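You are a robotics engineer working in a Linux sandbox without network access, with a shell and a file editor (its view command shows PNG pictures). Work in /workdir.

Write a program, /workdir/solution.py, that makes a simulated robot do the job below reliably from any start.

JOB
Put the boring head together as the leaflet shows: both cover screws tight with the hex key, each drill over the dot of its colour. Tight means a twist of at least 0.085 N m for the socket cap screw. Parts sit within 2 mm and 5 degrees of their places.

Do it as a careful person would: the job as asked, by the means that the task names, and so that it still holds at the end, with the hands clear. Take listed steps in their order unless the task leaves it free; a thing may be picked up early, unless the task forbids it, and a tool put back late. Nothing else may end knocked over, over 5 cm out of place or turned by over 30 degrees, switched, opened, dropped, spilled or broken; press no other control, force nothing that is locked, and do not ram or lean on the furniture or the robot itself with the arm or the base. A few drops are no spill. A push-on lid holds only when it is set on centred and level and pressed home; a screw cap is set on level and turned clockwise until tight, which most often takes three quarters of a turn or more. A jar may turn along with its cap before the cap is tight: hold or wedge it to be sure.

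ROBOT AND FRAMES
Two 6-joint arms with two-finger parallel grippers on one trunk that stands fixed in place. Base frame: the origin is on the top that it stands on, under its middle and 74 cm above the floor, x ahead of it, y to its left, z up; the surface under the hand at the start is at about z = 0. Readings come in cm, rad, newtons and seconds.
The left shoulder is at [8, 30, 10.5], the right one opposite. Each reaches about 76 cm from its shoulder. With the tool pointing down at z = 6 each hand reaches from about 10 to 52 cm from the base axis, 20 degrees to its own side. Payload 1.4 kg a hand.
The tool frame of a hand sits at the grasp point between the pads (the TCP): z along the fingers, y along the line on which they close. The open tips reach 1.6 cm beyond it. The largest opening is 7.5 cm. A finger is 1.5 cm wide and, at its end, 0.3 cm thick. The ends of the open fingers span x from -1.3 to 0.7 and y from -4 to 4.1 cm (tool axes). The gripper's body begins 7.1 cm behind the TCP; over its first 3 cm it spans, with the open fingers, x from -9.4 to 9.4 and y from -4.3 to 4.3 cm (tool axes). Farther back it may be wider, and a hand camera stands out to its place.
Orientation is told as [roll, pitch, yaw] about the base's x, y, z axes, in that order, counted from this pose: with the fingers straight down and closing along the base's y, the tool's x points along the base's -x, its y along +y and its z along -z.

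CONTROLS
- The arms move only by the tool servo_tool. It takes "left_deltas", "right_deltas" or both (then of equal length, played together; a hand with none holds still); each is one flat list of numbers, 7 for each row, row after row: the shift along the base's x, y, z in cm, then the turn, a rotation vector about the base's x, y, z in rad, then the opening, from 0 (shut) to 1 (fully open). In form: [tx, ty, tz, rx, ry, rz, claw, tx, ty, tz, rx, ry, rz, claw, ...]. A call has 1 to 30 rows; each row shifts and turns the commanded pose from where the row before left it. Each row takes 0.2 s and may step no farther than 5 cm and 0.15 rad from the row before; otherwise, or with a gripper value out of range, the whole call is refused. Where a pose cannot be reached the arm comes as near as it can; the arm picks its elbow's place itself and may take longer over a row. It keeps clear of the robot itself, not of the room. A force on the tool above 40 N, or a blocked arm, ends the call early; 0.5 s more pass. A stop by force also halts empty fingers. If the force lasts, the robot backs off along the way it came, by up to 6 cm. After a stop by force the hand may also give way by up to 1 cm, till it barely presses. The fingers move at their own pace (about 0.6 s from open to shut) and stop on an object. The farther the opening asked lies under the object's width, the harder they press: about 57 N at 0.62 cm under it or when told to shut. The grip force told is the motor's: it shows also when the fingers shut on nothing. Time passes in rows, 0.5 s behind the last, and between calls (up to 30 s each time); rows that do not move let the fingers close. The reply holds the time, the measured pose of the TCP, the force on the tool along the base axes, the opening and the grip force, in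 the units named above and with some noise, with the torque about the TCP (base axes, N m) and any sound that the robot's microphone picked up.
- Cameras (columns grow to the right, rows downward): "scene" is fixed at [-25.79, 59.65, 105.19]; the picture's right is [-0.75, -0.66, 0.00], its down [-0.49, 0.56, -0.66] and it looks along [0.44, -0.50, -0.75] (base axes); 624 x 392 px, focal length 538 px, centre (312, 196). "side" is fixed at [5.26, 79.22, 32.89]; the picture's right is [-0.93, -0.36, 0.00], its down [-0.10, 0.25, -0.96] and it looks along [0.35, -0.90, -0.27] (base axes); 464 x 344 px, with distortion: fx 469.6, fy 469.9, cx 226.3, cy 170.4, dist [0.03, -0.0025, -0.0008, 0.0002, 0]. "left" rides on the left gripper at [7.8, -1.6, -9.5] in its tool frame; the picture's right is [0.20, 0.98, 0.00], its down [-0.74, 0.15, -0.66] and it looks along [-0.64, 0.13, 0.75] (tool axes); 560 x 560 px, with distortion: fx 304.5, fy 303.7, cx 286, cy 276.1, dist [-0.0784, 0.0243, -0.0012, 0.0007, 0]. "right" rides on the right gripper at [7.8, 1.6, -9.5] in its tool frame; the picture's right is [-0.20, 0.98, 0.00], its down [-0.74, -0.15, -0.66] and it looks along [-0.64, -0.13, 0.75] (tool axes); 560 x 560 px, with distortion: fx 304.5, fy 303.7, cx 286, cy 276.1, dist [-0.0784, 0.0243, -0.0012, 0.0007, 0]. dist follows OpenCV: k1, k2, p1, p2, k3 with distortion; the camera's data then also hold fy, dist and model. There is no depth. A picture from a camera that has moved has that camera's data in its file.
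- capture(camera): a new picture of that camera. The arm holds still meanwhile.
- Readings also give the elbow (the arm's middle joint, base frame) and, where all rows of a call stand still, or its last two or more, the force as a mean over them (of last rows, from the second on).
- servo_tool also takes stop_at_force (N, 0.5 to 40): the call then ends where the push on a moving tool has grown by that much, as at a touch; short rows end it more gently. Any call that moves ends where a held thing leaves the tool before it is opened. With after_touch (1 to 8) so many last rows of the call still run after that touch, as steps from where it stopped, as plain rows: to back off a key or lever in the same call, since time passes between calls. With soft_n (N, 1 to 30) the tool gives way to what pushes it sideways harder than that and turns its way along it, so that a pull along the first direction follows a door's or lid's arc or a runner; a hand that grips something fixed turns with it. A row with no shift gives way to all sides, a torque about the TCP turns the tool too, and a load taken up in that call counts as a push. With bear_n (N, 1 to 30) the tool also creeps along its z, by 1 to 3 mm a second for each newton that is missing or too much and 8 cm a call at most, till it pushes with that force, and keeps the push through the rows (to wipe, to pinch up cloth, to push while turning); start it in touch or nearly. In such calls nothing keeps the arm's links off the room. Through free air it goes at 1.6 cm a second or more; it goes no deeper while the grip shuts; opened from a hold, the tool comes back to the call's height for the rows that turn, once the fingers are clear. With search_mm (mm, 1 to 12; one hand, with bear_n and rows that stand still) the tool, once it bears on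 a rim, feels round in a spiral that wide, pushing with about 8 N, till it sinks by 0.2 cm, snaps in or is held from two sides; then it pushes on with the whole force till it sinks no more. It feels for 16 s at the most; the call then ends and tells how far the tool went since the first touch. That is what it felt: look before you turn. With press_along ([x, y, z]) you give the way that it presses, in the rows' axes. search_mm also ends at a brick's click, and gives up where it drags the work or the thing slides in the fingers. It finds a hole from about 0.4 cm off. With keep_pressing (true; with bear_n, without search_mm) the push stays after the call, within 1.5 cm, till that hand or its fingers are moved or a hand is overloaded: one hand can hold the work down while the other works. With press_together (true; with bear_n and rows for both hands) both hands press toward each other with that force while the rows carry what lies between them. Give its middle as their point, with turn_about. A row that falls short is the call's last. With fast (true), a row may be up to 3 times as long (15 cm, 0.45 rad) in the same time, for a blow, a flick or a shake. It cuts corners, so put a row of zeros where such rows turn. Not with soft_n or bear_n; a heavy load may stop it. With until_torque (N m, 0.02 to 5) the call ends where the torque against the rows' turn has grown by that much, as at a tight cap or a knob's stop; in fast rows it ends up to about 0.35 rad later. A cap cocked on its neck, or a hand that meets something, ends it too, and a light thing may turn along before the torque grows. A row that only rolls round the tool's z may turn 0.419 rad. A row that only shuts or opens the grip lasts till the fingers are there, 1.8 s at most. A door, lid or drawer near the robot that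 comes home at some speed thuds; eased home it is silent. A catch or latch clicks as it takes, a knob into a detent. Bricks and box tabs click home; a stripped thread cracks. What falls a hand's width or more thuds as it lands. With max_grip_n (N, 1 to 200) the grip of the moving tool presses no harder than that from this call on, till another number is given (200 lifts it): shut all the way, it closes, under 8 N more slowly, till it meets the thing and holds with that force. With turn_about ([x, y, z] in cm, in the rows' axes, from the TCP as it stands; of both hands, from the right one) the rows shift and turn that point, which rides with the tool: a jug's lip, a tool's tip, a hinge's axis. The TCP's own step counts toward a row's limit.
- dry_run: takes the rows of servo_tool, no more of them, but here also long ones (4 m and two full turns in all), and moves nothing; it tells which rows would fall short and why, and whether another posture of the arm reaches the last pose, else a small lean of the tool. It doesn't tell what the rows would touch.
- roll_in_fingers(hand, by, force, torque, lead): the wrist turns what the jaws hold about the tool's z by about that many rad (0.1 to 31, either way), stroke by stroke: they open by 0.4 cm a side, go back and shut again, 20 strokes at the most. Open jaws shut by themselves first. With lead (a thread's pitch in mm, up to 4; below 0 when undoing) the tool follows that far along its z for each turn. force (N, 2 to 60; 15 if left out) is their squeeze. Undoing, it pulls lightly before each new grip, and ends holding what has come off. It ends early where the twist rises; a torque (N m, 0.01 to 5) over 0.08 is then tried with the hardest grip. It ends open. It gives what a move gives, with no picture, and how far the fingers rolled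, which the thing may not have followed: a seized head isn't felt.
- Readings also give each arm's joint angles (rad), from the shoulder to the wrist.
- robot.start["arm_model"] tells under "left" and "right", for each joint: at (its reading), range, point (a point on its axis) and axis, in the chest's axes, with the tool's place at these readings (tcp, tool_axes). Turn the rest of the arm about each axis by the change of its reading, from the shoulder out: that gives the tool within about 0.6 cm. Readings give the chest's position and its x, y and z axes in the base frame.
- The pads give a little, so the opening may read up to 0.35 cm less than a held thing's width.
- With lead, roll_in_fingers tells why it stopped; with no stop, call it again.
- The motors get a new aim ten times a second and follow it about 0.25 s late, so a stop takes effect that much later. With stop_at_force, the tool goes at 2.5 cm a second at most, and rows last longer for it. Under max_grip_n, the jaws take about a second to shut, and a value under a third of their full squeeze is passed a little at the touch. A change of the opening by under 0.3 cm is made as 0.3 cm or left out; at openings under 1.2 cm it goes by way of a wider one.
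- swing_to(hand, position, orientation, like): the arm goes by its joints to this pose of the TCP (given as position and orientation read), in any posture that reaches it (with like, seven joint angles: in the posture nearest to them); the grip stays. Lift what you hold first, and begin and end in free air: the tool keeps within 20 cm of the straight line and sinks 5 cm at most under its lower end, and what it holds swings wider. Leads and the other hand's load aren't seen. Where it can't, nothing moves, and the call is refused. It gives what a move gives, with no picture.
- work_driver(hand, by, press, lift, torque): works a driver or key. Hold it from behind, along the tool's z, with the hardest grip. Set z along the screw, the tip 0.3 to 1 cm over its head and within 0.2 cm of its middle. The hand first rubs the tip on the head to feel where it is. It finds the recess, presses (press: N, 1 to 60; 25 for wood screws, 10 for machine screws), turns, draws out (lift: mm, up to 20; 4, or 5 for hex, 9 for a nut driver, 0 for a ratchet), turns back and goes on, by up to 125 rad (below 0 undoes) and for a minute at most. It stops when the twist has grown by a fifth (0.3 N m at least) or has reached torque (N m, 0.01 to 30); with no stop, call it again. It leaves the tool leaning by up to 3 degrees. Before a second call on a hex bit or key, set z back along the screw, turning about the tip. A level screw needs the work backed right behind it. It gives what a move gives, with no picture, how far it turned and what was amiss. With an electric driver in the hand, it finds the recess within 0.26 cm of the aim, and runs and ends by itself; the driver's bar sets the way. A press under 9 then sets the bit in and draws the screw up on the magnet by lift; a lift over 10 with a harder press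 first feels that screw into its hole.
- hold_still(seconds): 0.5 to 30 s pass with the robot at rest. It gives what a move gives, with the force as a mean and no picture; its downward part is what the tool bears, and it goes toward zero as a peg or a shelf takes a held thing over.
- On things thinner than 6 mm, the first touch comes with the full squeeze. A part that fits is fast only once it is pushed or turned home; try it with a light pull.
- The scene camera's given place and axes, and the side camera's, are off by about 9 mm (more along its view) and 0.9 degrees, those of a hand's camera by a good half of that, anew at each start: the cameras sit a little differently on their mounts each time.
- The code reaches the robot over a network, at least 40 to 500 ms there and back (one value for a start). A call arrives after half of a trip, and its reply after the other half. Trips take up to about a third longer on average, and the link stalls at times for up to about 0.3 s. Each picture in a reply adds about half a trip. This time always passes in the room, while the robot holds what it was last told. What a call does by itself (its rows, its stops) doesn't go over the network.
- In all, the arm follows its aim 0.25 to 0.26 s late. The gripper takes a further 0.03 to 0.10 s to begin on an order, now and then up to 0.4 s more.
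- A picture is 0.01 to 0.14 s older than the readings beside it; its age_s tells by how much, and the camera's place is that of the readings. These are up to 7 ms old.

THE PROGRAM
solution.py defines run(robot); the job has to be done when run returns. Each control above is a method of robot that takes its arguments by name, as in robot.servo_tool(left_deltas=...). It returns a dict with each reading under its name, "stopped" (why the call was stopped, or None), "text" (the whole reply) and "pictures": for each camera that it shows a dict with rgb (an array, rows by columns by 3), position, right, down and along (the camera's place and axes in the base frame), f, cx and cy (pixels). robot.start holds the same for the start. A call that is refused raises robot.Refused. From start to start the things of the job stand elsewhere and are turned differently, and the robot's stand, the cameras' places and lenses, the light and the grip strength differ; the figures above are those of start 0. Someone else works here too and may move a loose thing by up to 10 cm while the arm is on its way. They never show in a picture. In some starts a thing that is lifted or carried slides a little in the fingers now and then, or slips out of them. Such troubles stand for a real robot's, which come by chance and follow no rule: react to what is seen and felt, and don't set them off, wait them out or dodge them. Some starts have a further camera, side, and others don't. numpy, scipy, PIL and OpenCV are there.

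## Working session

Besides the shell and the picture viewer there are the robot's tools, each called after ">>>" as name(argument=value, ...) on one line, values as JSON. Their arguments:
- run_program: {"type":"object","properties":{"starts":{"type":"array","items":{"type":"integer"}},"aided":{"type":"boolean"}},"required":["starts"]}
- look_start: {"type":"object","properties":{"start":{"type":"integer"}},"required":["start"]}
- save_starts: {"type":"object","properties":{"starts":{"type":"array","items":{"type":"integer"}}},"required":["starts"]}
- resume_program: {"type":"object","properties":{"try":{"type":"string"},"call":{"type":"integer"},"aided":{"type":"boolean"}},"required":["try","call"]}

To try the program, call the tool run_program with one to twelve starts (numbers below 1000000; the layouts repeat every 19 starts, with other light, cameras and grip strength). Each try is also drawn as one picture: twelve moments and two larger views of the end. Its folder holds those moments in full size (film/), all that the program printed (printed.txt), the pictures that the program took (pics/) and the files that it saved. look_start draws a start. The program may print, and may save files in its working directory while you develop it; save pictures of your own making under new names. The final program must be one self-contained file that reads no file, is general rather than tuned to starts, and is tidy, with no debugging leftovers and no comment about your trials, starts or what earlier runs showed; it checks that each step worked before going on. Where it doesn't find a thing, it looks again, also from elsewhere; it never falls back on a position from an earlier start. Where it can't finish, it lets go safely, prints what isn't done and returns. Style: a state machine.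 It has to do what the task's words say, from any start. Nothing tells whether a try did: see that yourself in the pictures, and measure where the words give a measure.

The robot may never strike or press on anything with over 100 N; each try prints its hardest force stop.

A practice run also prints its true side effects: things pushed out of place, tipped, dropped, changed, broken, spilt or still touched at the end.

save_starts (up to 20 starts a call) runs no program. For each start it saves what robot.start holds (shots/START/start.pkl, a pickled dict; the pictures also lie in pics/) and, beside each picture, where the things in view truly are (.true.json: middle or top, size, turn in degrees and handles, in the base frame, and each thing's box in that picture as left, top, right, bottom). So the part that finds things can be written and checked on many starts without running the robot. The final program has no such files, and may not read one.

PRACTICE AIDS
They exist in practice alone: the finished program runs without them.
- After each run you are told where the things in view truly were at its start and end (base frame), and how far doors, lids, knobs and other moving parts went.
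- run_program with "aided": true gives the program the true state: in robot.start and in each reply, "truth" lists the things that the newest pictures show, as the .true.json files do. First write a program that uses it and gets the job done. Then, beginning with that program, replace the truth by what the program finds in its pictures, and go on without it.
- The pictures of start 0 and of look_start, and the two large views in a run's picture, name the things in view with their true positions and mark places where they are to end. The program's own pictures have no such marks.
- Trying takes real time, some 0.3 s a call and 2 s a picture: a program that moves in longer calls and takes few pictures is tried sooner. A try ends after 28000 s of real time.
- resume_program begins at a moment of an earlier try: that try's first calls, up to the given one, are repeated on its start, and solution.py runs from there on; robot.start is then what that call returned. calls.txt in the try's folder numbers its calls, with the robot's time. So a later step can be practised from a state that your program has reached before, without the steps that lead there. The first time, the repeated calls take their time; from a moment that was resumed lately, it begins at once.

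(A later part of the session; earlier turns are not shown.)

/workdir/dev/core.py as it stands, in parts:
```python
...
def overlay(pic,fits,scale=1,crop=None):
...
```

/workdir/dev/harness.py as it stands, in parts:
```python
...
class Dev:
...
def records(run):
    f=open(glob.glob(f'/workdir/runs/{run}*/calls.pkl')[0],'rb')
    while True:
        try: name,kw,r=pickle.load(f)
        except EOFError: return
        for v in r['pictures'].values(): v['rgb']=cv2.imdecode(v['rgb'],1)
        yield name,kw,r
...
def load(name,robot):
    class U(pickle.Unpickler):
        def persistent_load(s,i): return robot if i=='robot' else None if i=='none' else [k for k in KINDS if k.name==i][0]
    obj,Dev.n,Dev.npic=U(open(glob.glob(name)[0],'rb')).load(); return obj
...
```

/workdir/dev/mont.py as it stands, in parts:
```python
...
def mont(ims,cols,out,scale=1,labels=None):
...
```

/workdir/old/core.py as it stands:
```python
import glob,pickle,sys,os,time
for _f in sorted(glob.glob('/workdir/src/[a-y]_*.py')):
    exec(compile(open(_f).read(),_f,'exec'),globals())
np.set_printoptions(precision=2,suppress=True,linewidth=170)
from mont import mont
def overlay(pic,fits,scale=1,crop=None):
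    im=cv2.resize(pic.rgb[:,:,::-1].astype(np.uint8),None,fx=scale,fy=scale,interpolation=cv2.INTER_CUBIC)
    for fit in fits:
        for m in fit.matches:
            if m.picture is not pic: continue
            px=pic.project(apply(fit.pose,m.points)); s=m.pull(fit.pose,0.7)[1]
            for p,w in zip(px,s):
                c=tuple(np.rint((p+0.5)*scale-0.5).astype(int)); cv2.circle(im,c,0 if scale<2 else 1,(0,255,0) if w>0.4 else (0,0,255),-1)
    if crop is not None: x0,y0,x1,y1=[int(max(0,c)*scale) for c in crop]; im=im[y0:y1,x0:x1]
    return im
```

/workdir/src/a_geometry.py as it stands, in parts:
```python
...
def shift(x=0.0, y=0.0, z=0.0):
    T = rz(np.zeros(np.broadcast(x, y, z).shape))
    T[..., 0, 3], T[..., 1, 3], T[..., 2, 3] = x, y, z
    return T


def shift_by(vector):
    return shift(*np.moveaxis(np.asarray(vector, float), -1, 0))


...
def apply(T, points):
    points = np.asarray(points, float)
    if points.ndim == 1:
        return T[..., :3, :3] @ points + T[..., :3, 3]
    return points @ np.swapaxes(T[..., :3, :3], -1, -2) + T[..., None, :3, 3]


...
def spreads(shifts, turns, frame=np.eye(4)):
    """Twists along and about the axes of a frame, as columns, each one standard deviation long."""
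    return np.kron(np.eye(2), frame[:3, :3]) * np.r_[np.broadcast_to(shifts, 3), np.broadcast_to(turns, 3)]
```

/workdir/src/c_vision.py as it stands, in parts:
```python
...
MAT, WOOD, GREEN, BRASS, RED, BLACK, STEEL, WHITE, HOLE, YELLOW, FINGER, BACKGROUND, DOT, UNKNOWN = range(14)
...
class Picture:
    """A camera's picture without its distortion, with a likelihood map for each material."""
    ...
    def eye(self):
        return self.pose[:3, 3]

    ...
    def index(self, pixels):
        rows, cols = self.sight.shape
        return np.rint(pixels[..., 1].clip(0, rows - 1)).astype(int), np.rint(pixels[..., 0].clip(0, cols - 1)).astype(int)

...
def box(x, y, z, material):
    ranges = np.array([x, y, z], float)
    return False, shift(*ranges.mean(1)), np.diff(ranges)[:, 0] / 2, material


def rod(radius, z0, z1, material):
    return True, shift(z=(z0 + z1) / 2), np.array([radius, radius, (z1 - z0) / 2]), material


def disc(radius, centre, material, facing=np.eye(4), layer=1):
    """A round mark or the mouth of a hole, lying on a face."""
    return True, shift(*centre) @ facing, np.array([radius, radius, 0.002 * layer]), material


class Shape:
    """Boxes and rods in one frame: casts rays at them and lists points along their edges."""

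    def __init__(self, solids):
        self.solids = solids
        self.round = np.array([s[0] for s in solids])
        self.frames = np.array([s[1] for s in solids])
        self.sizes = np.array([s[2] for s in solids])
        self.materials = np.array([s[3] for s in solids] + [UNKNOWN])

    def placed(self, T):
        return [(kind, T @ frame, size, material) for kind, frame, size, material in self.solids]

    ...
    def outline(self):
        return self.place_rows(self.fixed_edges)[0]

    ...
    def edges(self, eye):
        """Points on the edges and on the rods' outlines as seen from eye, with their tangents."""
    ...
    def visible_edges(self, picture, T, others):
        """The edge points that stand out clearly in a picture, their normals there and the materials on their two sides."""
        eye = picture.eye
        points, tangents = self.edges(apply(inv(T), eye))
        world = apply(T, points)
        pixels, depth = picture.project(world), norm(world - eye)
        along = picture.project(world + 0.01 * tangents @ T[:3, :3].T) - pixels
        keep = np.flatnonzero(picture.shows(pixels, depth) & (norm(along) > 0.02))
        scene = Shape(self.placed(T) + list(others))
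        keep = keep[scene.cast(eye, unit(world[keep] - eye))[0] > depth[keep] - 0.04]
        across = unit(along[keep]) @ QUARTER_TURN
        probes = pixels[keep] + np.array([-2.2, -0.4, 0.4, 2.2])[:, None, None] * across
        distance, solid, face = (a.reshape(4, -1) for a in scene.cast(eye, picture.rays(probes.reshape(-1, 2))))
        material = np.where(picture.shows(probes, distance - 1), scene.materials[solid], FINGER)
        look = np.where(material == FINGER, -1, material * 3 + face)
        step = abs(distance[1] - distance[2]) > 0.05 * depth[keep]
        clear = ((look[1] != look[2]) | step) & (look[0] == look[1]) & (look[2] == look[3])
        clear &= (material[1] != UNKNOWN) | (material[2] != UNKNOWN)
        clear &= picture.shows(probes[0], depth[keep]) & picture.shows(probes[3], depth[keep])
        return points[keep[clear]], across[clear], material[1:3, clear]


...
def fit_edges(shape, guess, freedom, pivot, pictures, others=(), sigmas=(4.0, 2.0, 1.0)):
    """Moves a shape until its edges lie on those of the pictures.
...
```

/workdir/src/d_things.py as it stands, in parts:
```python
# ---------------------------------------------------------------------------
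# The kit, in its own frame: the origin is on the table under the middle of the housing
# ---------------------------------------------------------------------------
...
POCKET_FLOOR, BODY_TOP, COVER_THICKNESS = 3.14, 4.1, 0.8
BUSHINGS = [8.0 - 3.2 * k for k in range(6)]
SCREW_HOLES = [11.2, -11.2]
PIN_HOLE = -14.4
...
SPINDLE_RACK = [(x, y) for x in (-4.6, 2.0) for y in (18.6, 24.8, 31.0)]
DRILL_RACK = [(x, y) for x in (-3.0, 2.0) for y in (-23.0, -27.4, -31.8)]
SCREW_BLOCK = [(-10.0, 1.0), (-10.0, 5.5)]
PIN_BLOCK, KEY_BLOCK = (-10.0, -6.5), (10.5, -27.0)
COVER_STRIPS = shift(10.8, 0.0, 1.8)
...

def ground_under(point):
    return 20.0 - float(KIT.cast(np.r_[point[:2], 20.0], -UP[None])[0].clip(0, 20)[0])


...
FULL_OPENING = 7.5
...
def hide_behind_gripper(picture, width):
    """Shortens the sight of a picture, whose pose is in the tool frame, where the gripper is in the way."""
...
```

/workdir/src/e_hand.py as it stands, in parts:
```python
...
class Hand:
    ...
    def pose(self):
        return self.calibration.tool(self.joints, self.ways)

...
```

```bash
cd /workdir && cp -r src old/src3 && python - <<'E'
s=open('src/d_things.py').read()
a=s.index('def ground_under'); b=s.index('# ---------------------------------------------------------------------------\n# The gripper, in the tool frame')
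new='''LEANS = np.radians(np.arange(-105, 106, 7.5))


@dataclass(eq=False)
class Grip:
    """A way to take a part between the fingers."""
    height: float       # where along its axis they take it
    width: float        # its width there
    pads: tuple         # the points between the fingers, as x and z of the tool, that may meet this place
    turns: tuple = (np.eye(4),)     # how the part may be turned, with the fingers closing along y
    leans: tuple = tuple(LEANS)     # how the tool may lean about that line
    spare: float = 1.2  # how much wider than the part the fingers open
    cost: float = 0.0

    @property
    def holds(self):
        """The poses that the part may have in the tool frame."""
        return np.array([shift(x, 0, z) @ DOWN @ ry(lean) @ turn @ shift(z=-self.height)
                         for lean in self.leans for x, z in self.pads for turn in self.turns])

    @property
    def opening(self):
        return min(self.width + self.spare, FULL_OPENING)


@dataclass(eq=False)
class Place:
    """A pose for a part, and how deep it then sits in a hole."""
    pose: np.ndarray
    depth: float = 0.0


@dataclass(eq=False)
class Kind:
    """A kind of part. Its frame has the origin at the middle of its foot and z up its axis, as it stands in its place."""
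    name: str
    count: int
    shape: Shape
    colour: int         # the material by which it is spotted
    tilts: tuple        # the tilts of its axis at which it can rest on a flat top, the likeliest first
    stopover_tilts: tuple
    sockets: list       # the places in which the racks hold it
    grips: list
    lift: float = 3.6   # how far straight up from a place the hand begins and ends
    is_round: bool = True

    def resting(self, tilt, heading, place):
        """Its pose at rest on a top, with its middle over a place."""
        T = rz(heading) @ ry(tilt)
        points = apply(T, self.shape.outline)
        middle = apply(T, self.middle)
        return shift(place[0] - middle[0], place[1] - middle[1], place[2] - points[:, 2].min()) @ T

    @cached_property
    def length(self):
        return float(self.shape.outline[:, 2].max())

    @property
    def middle(self):
        return UP * self.length / 2


def sockets(spots, floor, top):
    return [Place(shift(*spot, floor), top - floor) for spot in spots]


def drill_kind(name, colour):
    shape = Shape([rod(0.49, 0, 2.55, STEEL), rod(0.34, 2.55, 5.25, colour), rod(0.39, 5.25, 5.45, STEEL), rod(0.08, 5.45, 5.7, STEEL)])
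    return Kind(name, 3, shape, colour, (0, 1.6), (0, 1.6), sockets(DRILL_RACK, 1.2, 2.5), [Grip(4.4, 0.8, ((0, 0.3), (0, 1.15)))])


CROSSWISE = (rz(math.pi / 2), rz(-math.pi / 2))
SCREW_PADS = ((0, 1.25), (0.3, 1.35), (-0.3, 1.35))
# Held by its handle, the key has its axis through the wrist's centre, so that the arm stays put while it turns the key.
HANDLE_GRIP = Grip(8.2, 1.35, ((-1.5, -2.5),), CROSSWISE, (0.2,), spare=2.0)

SPINDLE = Kind(
    "spindle", 6, Shape([rod(0.49, 0, 1.08, STEEL), rod(1.66, 1.08, 1.84, BRASS), rod(0.79, 1.84, 5.17, STEEL), disc(0.49, (0, 0, 5.17), HOLE)]),
    BRASS, (0, 0.78, 1.78), (0, 0.78), sockets(SPINDLE_RACK, 1.1, 2.1), [Grip(3.9, 1.57, ((0, 0.3), (0, 0.9)))])
COVER = Kind(
    "cover", 1, Shape([box((-2.72, 2.72), (-12.5, 12.5), (0, COVER_THICKNESS), STEEL)]
                      + [disc(0.81, (0, y, COVER_THICKNESS), HOLE) for y in BUSHINGS] + [disc(0.3, (0, y, COVER_THICKNESS), HOLE) for y in SCREW_HOLES]),
    STEEL, (0,), (), [Place(COVER_STRIPS)], [Grip(0.45, 5.44, ((0, 1.25), (0.3, 1.25)), CROSSWISE, spare=2.0)], lift=4.0, is_round=False)
SCREW = Kind(
    "screw", 2, Shape([rod(0.275, 0.04, 1.4, BLACK), rod(0.47, 1.4, 1.97, BLACK)]),
    BLACK, (1.4, 0.7, math.pi), (1.4,), sockets(SCREW_BLOCK, 0.9, 2.1),
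    [Grip(1.7, 1.0, SCREW_PADS),
     Grip(1.0, 2.05, SCREW_PADS, [rz(a) @ ry(1.4) for a in (math.pi / 2, -math.pi / 2)], LEANS[8:21], spare=0.9, cost=2.0)])
KEY = Kind(
    "key", 1, Shape([rod(0.28, 0, 7.4, STEEL)] + Shape(rounded_box((0.8, 3.6, 0.8), 0.3, YELLOW)).placed(shift(z=8.2))),
    YELLOW, (1.5,), (), sockets([KEY_BLOCK], 1.1, 3.9) + sockets(SCREW_BLOCK, 0.9, 2.1),
    [HANDLE_GRIP, Grip(5.5, 0.55, ((0, 1.1),), (rz(0), rz(math.pi)), cost=3.0)], lift=5.8, is_round=False)
RED_DRILL, BLACK_DRILL = drill_kind("red drill", RED), drill_kind("black drill", BLACK)
PIN = Kind(
    "index pin", 1, Shape([rod(0.375, 0, 1.83, BRASS), rod(0.68, 1.83, 3.45, BRASS), rod(0.22, 3.45, 4.9, BRASS)]),
    BRASS, (0, 1.42, 1.85), (1.42,), sockets([PIN_BLOCK], 0.9, 2.3),
    [Grip(2.75, 1.36, ((0, 0.9), (0, 1.1))), Grip(4.3, 0.5, ((0, 1.1),), cost=2.0)])
KINDS = (SPINDLE, COVER, SCREW, KEY, RED_DRILL, BLACK_DRILL, PIN)

SPINDLE_PLACES = sockets([(0, y) for y in BUSHINGS[::-1]], 2.08, POCKET_FLOOR)
COVER_PLACE = Place(shift(z=BODY_TOP), 3.15)
SCREW_PLACES = sockets([(0, y) for y in SCREW_HOLES], 4.0, BODY_TOP + COVER_THICKNESS)
TIGHT_SCREW_FOOT = 3.5
DRILL_PLACES = sockets([(0, y) for y in BUSHINGS], 4.85, 7.25)
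PIN_PLACE = Place(shift(0, PIN_HOLE, 2.27), 1.83)


@dataclass(eq=False)
class Part:
    kind: Kind
    pose: np.ndarray
    seen_from: float = math.inf     # the distance from which its pose was measured
    place: Place = None     # where it is seated, once it is
    doubts: int = 0         # how many pictures in a row have not shown it there
    tight: bool = False

    @property
    def solids(self):
        return self.kind.shape.placed(self.pose)

    @property
    def middle(self):
        return apply(self.pose, self.kind.middle)


'''
open('src/d_things.py','w').write(s[:a]+new+s[b:])
def sub(f,a,b):
    s=open(f).read(); assert s.count(a)==1,(f,a,s.count(a)); open(f,'w').write(s.replace(a,b))
sub('src/c_vision.py','''class Shape:
''','''def rounded_box(half, radius, material):
    """A box about the origin, with rods for its rounded edges."""
    solids, inner = [box(*[(0.3 * radius - h, h - 0.3 * radius) for h in half], material)], np.array(half) - radius
    for axis, facing in enumerate((ry(math.pi / 2), rx(math.pi / 2), np.eye(4))):
        for signs in ((0, 1, 1), (0, 1, -1), (0, -1, 1), (0, -1, -1)):
            solids.append((True, shift_by(inner * np.roll(signs, axis)) @ facing, np.array([radius, radius, inner[axis]]), material))
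    return solids


class Shape:
''')
sub('src/c_vision.py',"material * 3 + face)","material * 3 + face * (material != YELLOW))")
E
cat > dev/t5.py <<'E'
from harness import *
Dev.draw=False
import pickle
class U(pickle.Unpickler):
    def persistent_load(s,i): return None if i in('robot','none') else [k for k in KINDS if k.name==i][0]
b=U(open('/workdir/runs/019_start3/k331.pkl','rb')).load()[0]; h=b.hands[1]
pics=[]
for run,ks,w in (('027',(3,4,6,10),1.28),('021',(3,5),1.49)):
    ps=[r['pictures']['right'] for n,k,r in records(run) if n=='capture']
    for k in ks:
        p=Picture(ps[k]); p.pose=h.calibration.mount; hide_behind_gripper(p,w); pics.append((p,HANDLE_GRIP.holds[1] if run=='027' else shift(-0.6,0,-0.5)@DOWN@CROSSWISE[0]@shift(z=-8.2)))
for half,r in [((0.8,3.6,0.8),r) for r in (0.15,0.2,0.25,0.3,0.35,0.4)]+[((0.8,3.6,0.7),0.3),((0.75,3.6,0.8),0.3)]:
    sh=Shape([rod(0.28,0,7.4,STEEL)]+Shape(rounded_box(half,r,YELLOW)).placed(shift(z=9-half[2]))); fs=[]
    for p,H in pics: fs.append(fit_edges(sh,H,spreads(0.15,0.03),apply(H,UP*8.2),[p],(),(6,3,1.5,1)))
    print(half,r,np.array([f.support for f in fs]),[f.count for f in fs][::2],fs[1].pose[:3,3],fs[2].pose[:3,3],fs[5].pose[:3,3])
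    if r==0.3 and half==(0.8,3.6,0.8): mont([overlay(p,[f],5,(240,190,380,400)) for (p,H),f in list(zip(pics,fs))[1::4]],2,'/workdir/v/a.png',1,[0,1])
E
cd dev; python t5.py
```

```text
(0.8, 3.6, 0.8) 0.15 [0.72 0.72 0.71 0.73 0.68 0.71] [150, 154, 146] [-0.19  0.13  5.57] [-0.23  0.13  5.5 ] [-0.73 -0.09  7.73]
(0.8, 3.6, 0.8) 0.2 [0.73 0.74 0.72 0.74 0.68 0.7 ] [145, 144, 137] [-0.13  0.14  5.46] [-0.17  0.14  5.39] [-0.7  -0.08  7.68]
(0.8, 3.6, 0.8) 0.25 [0.74 0.74 0.72 0.75 0.69 0.72] [145, 145, 130] [-0.11  0.14  5.42] [-0.16  0.14  5.38] [-0.69 -0.09  7.66]
(0.8, 3.6, 0.8) 0.3 [0.73 0.74 0.72 0.75 0.76 0.75] [146, 146, 111] [-0.1   0.14  5.41] [-0.15  0.14  5.37] [-0.62 -0.08  7.53]
(0.8, 3.6, 0.8) 0.35 [0.74 0.74 0.71 0.75 0.78 0.77] [142, 145, 111] [-0.07  0.15  5.37] [-0.13  0.15  5.34] [-0.57 -0.07  7.44]
(0.8, 3.6, 0.8) 0.4 [0.72 0.74 0.71 0.74 0.79 0.78] [136, 139, 106] [-0.07  0.15  5.36] [-0.2   0.13  5.46] [-0.53 -0.06  7.35]
(0.8, 3.6, 0.7) 0.3 [0.72 0.68 0.69 0.71 0.72 0.7 ] [146, 147, 112] [0.12 0.16 5.55] [-0.19  0.13  5.44] [-0.61 -0.08  7.51]
(0.75, 3.6, 0.8) 0.3 [0.73 0.71 0.7  0.74 0.71 0.71] [146, 149, 122] [0.33 0.21 5.16] [0.1  0.19 5.11] [-0.63 -0.08  7.55]
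```

View /workdir/v/a.png

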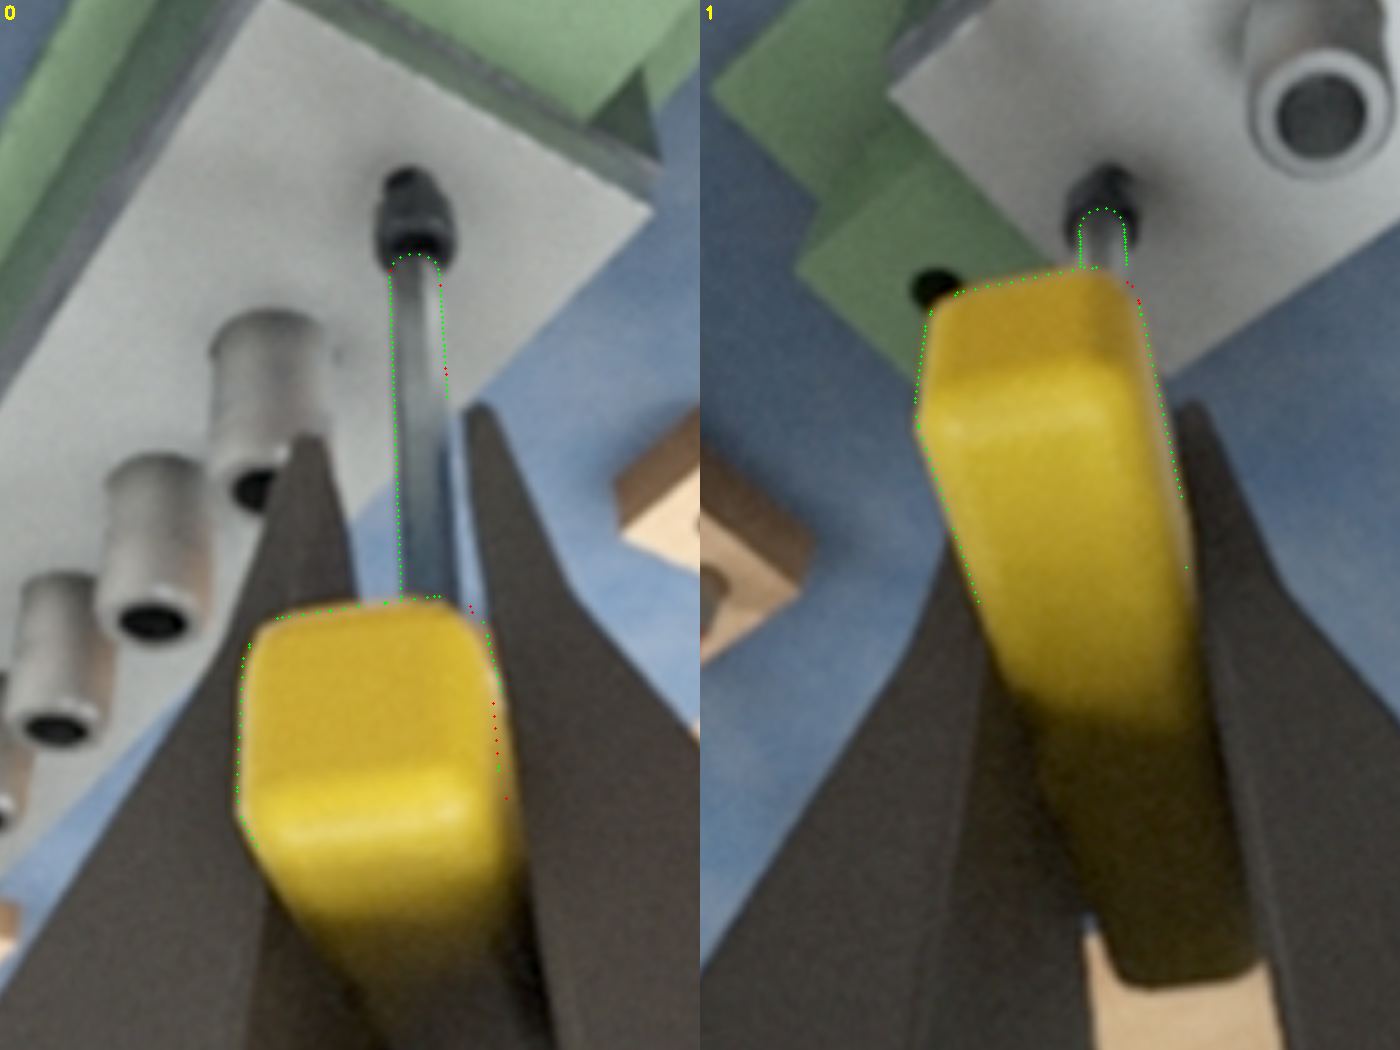

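```bash
cd /workdir && ls -la . src dev && wc -l src/*.py && cat src/a_*.py src/b_*.py
```

```text
.:
total 44
drwxr-xr-x 10 agent agent 4096 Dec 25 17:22 .
drwxr-xr-x 22 root  root  4096 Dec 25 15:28 ..
drwxr-xr-x  3 agent agent 4096 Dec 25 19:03 dev
drwxr-xr-x  4 agent agent 4096 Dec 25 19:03 old
drwxr-xr-x  2 agent agent 4096 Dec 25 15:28 pics
drwxr-xr-x 33 agent agent 4096 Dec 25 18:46 runs
drwxr-xr-x 21 agent agent 4096 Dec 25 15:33 shots
-rw-r--r--  1 agent agent   98 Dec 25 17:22 solution.py
drwxr-xr-x  2 agent agent 4096 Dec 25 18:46 src
drwxr-xr-x  3 agent agent 4096 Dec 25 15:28 start0
drwxr-xr-x  3 agent agent 4096 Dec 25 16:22 v

dev:
total 348
drwxr-xr-x  3 agent agent   4096 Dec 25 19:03 .
drwxr-xr-x 10 agent agent   4096 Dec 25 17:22 ..
drwxr-xr-x  2 agent agent   4096 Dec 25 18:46 __pycache__
-rw-r--r--  1 agent agent   3929 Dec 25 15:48 ba0.py
-rw-r--r--  1 agent agent   1300 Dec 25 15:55 calib0.py
-rw-r--r--  1 agent agent   1026 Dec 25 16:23 col.py
-rw-r--r--  1 agent agent   1365 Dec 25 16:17 core.py
-rw-r--r--  1 agent agent    630 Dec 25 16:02 crop.py
-rw-r--r--  1 agent agent 199099 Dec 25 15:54 dims.pkl
-rw-r--r--  1 agent agent   5481 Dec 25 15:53 dims.py
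-rw-r--r--  1 agent agent   2456 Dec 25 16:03 dims2.py
-rw-r--r--  1 agent agent   1489 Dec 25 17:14 dims3.py
-rw-r--r--  1 agent agent    708 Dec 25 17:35 dims4.py
-rw-r--r--  1 agent agent    851 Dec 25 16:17 e1.py
-rw-r--r--  1 agent agent   2028 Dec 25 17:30 e2.py
-rw-r--r--  1 agent agent   1410 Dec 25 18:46 e3.py
-rw-r--r--  1 agent agent    543 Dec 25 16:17 fake.py
-rw-r--r--  1 agent agent   2391 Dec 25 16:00 fing.py
-rw-r--r--  1 agent agent    852 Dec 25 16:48 fr.py
-rw-r--r--  1 agent agent   1717 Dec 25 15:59 grip0.py
-rw-r--r--  1 agent agent   4159 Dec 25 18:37 harness.py
-rw-r--r--  1 agent agent   4251 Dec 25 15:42 kin.py
-rw-r--r--  1 agent agent    967 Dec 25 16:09 leaf.py
-rw-r--r--  1 agent agent    570 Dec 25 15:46 mont.py
-rw-r--r--  1 agent agent    413 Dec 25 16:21 ov.py
-rw-r--r--  1 agent agent   2233 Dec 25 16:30 plan0.py
-rw-r--r--  1 agent agent    554 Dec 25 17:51 rep.py
-rw-r--r--  1 agent agent    358 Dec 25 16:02 show.py
-rw-r--r--  1 agent agent   1046 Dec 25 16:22 stock.py
-rw-r--r--  1 agent agent    791 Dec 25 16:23 strip.py
-rw-r--r--  1 agent agent   1578 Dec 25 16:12 t1.py
-rw-r--r--  1 agent agent    395 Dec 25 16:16 t2.py
-rw-r--r--  1 agent agent    741 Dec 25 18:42 t3.py
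-rw-r--r--  1 agent agent   1218 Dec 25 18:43 t4.py
-rw-r--r--  1 agent agent   1214 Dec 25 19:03 t5.py
-rw-r--r--  1 agent agent   1061 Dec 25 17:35 walk.py

src:
total 104
drwxr-xr-x  2 agent agent  4096 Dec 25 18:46 .
drwxr-xr-x 10 agent agent  4096 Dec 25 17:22 ..
-rw-r--r--  1 agent agent  2718 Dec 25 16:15 a_geometry.py
-rw-r--r--  1 agent agent  6315 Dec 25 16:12 b_arm.py
-rw-r--r--  1 agent agent 17865 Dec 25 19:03 c_vision.py
-rw-r--r--  1 agent agent 12859 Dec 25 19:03 d_things.py
-rw-r--r--  1 agent agent  6475 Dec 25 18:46 e_hand.py
-rw-r--r--  1 agent agent  7293 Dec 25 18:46 f_planning.py
-rw-r--r--  1 agent agent 18686 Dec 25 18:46 g_bench.py
-rw-r--r--  1 agent agent  4281 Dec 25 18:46 h_carrying.py
-rw-r--r--  1 agent agent  3687 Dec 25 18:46 i_key.py
  103 src/a_geometry.py
  123 src/b_arm.py
  334 src/c_vision.py
  251 src/d_things.py
  129 src/e_hand.py
  147 src/f_planning.py
  292 src/g_bench.py
  107 src/h_carrying.py
   83 src/i_key.py
 1569 total
import math
from dataclasses import dataclass, field
from enum import Enum, auto
from functools import cached_property

import cv2
import numpy as np
from scipy.spatial import ConvexHull
from scipy.spatial.transform import Rotation

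# ---------------------------------------------------------------------------
# Poses: 4 x 4 matrices or stacks of them, in cm and rad
# ---------------------------------------------------------------------------

UP = np.array([0.0, 0.0, 1.0])


def about(axis, a):
    a = np.asarray(a, float)
    i, j = (axis + 1) % 3, (axis + 2) % 3
    T = np.zeros(a.shape + (4, 4))
    T[..., axis, axis] = T[..., 3, 3] = 1
    T[..., i, i] = T[..., j, j] = np.cos(a)
    T[..., j, i], T[..., i, j] = np.sin(a), -np.sin(a)
    return T


def rx(a):
    return about(0, a)


def ry(a):
    return about(1, a)


def rz(a):
    return about(2, a)


def shift(x=0.0, y=0.0, z=0.0):
    T = rz(np.zeros(np.broadcast(x, y, z).shape))
    T[..., 0, 3], T[..., 1, 3], T[..., 2, 3] = x, y, z
    return T


def shift_by(vector):
    return shift(*np.moveaxis(np.asarray(vector, float), -1, 0))


def turn_by(vector):
    vector = np.array(vector, float)
    T = rz(np.zeros(vector.shape[:-1]))
    T[..., :3, :3] = Rotation.from_rotvec(vector.reshape(-1, 3)).as_matrix().reshape(vector.shape + (3,))
    return T


def rotvec(T):
    return Rotation.from_matrix(T[..., :3, :3].reshape(-1, 3, 3)).as_rotvec().reshape(T.shape[:-2] + (3,))


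def inv(T):
    return np.linalg.inv(T)


def apply(T, points):
    points = np.asarray(points, float)
    if points.ndim == 1:
        return T[..., :3, :3] @ points + T[..., :3, 3]
    return points @ np.swapaxes(T[..., :3, :3], -1, -2) + T[..., None, :3, 3]


def norm(v):
    return np.linalg.norm(v, axis=-1)


def unit(v):
    return v / (norm(v)[..., None] + 1e-12)


def angle(a, b):
    return np.arccos(np.clip((unit(a) * unit(b)).sum(-1), -1, 1))


def turn_onto(a, b):
    """The smallest rotation that takes the direction a to the direction b."""
    return turn_by(unit(np.cross(a, b)) * angle(a, b))


def twisted(T, twist, pivot):
    """T shifted by twist[:3] and turned by twist[3:] about the point pivot."""
    return shift_by(pivot + twist[..., :3]) @ turn_by(twist[..., 3:]) @ shift_by(-pivot) @ T


def difference(A, B):
    """The twist about the origin of the pose B that takes it to the pose A."""
    return np.concatenate([A[..., :3, 3] - B[..., :3, 3], rotvec(A @ inv(B))], -1)


def spreads(shifts, turns, frame=np.eye(4)):
    """Twists along and about the axes of a frame, as columns, each one standard deviation long."""
    return np.kron(np.eye(2), frame[:3, :3]) * np.r_[np.broadcast_to(shifts, 3), np.broadcast_to(turns, 3)]


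# ---------------------------------------------------------------------------
# The arms: kinematics in the frame of the first joint, and their errors
# ---------------------------------------------------------------------------

SHOULDERS = {"left": shift(6.0, 30.0, 10.51), "right": shift(6.0, -30.0, 10.51)}
SHOULDER_OFFSET, UPPER_ARM, FOREARM, FOREARM_BEND, WRIST_LINK = 2.0, 26.4, 25.23, 0.24, 7.4
WRIST_IN_TOOL = np.array([-4.4, 0.0, -16.62])
JOINTS_LOW = np.array([-2.5, -1.536, 0.45, -1.536, -1.536, -2.059])
JOINTS_HIGH = np.array([2.5, 2.059, 3.054, 1.536, 1.536, 2.059])
DOWN = ry(math.pi)


def wrist_frame(q):
    upper = q[..., 1]
    fore = upper + q[..., 2] - FOREARM_BEND
    pitch = upper + q[..., 2] + q[..., 3] - math.pi
    out = SHOULDER_OFFSET + UPPER_ARM * np.sin(upper) + FOREARM * np.sin(fore) - WRIST_LINK * np.sin(pitch)
    up = UPPER_ARM * np.cos(upper) + FOREARM * np.cos(fore) - WRIST_LINK * np.cos(pitch)
    return rz(q[..., 0]) @ shift(out, 0, up) @ ry(pitch)


def forward(q):
    return wrist_frame(q) @ rx(q[..., 4]) @ rz(q[..., 5]) @ DOWN @ shift_by(-WRIST_IN_TOOL)


def inverse(T):
    """The joint angles for tool poses. Out of reach, the elbow comes out straight, beyond its range."""
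    wrist = apply(T, WRIST_IN_TOOL)
    azimuth = np.arctan2(wrist[..., 1], wrist[..., 0])
    M = rz(-azimuth) @ T @ DOWN
    pitch = np.arctan2(M[..., 0, 2], M[..., 2, 2])
    out = norm(wrist[..., :2]) - SHOULDER_OFFSET + WRIST_LINK * np.sin(pitch)
    up = wrist[..., 2] + WRIST_LINK * np.cos(pitch)
    elbow = np.arccos(np.clip((out ** 2 + up ** 2 - UPPER_ARM ** 2 - FOREARM ** 2) / (2 * UPPER_ARM * FOREARM), -1, 1))
    upper = np.arctan2(out, up) - np.arctan2(FOREARM * np.sin(elbow), UPPER_ARM + FOREARM * np.cos(elbow))
    elbow = elbow + FOREARM_BEND
    return np.stack([azimuth, upper, elbow, pitch + math.pi - upper - elbow,
                     -np.arcsin(np.clip(M[..., 1, 2], -1, 1)), np.arctan2(M[..., 1, 0], M[..., 1, 1])], -1)


def joint_margin(q):
    return np.minimum(q - JOINTS_LOW, JOINTS_HIGH - q).min(-1)


class Calibration:
    """Where a tool truly is in the kit's frame for the joint angles read, learnt from the pictures of its camera."""

    BASE, TOOL, OFFSET, GAIN, SAG, PLAY = (slice(6 * k, 6 * k + 6) for k in range(6))
    SPREAD = np.r_[2.0, 2.0, 1.0, 0.02, 0.02, 0.03, [0.15] * 3, [0.01] * 3, 0.02, 0.03, 0.03, 0.05, 0.05, 0.05,
                   [0.012] * 6, [0.01] * 6, [0.002] * 6]
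    MIDDLE = np.array([0.0, 0.5, 1.5, 0.9, 0.0, 0.0])
    UNEXPLAINED = 0.0012

    def __init__(self, shoulder, mount):
        self.shoulder, self.mount = shoulder, mount
        self.values, self.covariance = np.zeros(36), np.diag(self.SPREAD ** 2)
        self.sights = []
        self.last_joints, self.last_error = np.zeros(6), np.zeros(6)

    def joint_error(self, q, ways, values):
        """Offsets, gains, bending under the arm's weight, and play, which goes by the ways the joints last moved."""
        upper, fore, pitch = np.moveaxis(np.cumsum(q[..., 1:4], -1), -1, 0)
        levers = np.stack([np.sin(upper), np.sin(fore - FOREARM_BEND), np.sin(pitch)], -1)
        sag = values[..., self.SAG] * levers[..., [0, 1, 2, 1, 2, 2]]
        bends = np.stack([0 * sag[..., 0], sag[..., :3].sum(-1), sag[..., 3:5].sum(-1), sag[..., 5]] + [0 * sag[..., 0]] * 2, -1)
        return values[..., self.OFFSET] + values[..., self.GAIN] * (q - self.MIDDLE) + bends + values[..., self.PLAY] * ways

    def local_error(self, q):
        return self.last_error * np.exp(-((q - self.last_joints) ** 2).sum(-1, keepdims=True) / 0.5 ** 2)

    def ends(self, values):
        base, tool = values[..., self.BASE], values[..., self.TOOL]
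        return self.shoulder @ shift_by(base[..., :3]) @ turn_by(base[..., 3:]), shift_by(tool[..., :3]) @ turn_by(tool[..., 3:])

    def tool(self, q, ways=0.0):
        base, tip = self.ends(self.values)
        return base @ forward(q + self.joint_error(q, ways, self.values) + self.local_error(q)) @ tip

    def wrist(self, q):
        return self.ends(self.values)[0] @ wrist_frame(q + self.joint_error(q, 0.0, self.values))

    def joints(self, T, ways=0.0):
        """The joint angles to be read with the tool at T."""
        base, tip = self.ends(self.values)
        q = true = inverse(inv(base) @ T @ inv(tip))
        for _ in range(3):
            q = true - self.joint_error(q, ways, self.values) - self.local_error(q)
        return q

    def cameras(self, q, ways):
        """The camera poses for rows of joint angles, and their Jacobians by the values."""
        values = (self.values + np.vstack([np.zeros(36), np.eye(36) * 1e-4]))[:, None]
        base, tip = self.ends(values)
        poses = base @ forward(q + self.joint_error(q, ways, values)) @ tip @ self.mount
        return poses[0], difference(poses[1:], poses[0]).transpose(1, 2, 0) / 1e-4

    def scatter(self, J):
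        by_joints = J[..., self.OFFSET] * self.UNEXPLAINED
        return by_joints @ np.swapaxes(by_joints, -1, -2) + spreads(0.02, 0.0005) ** 2

    def uncertainty(self, q, ways):
        J = self.cameras(q[None], ways[None])[1][0]
        return J @ self.covariance @ J.T + self.scatter(J)

    def learn(self, q, ways, camera, covariance):
        self.sights.append((q, ways, camera, covariance))
        joints, ways, seen, noise = (np.array(column) for column in zip(*self.sights))
        for _ in range(3 if len(self.sights) < 5 else 2):
            poses, J = self.cameras(joints, ways)
            gaps = difference(seen, poses)
            weights = inv(noise + self.scatter(J))
            if len(self.sights) >= 5:
                weights /= np.maximum(1, np.einsum("ni,nij,nj->n", gaps, weights, gaps) / 15)[:, None, None]
            weighted = np.swapaxes(J, 1, 2) @ weights
            self.covariance = inv((weighted @ J).sum(0) + np.diag(self.SPREAD ** -2))
            step = self.covariance @ (np.einsum("nij,nj->i", weighted, gaps) - self.values / self.SPREAD ** 2)
            self.values = self.values + step
        by_joints = J[-1][:, self.OFFSET]
        self.last_joints = q
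        self.last_error = np.linalg.solve(by_joints.T @ inv(covariance) @ by_joints + np.eye(6) / 0.003 ** 2,
                                          by_joints.T @ inv(covariance) @ (gaps[-1] - J[-1] @ step))
```

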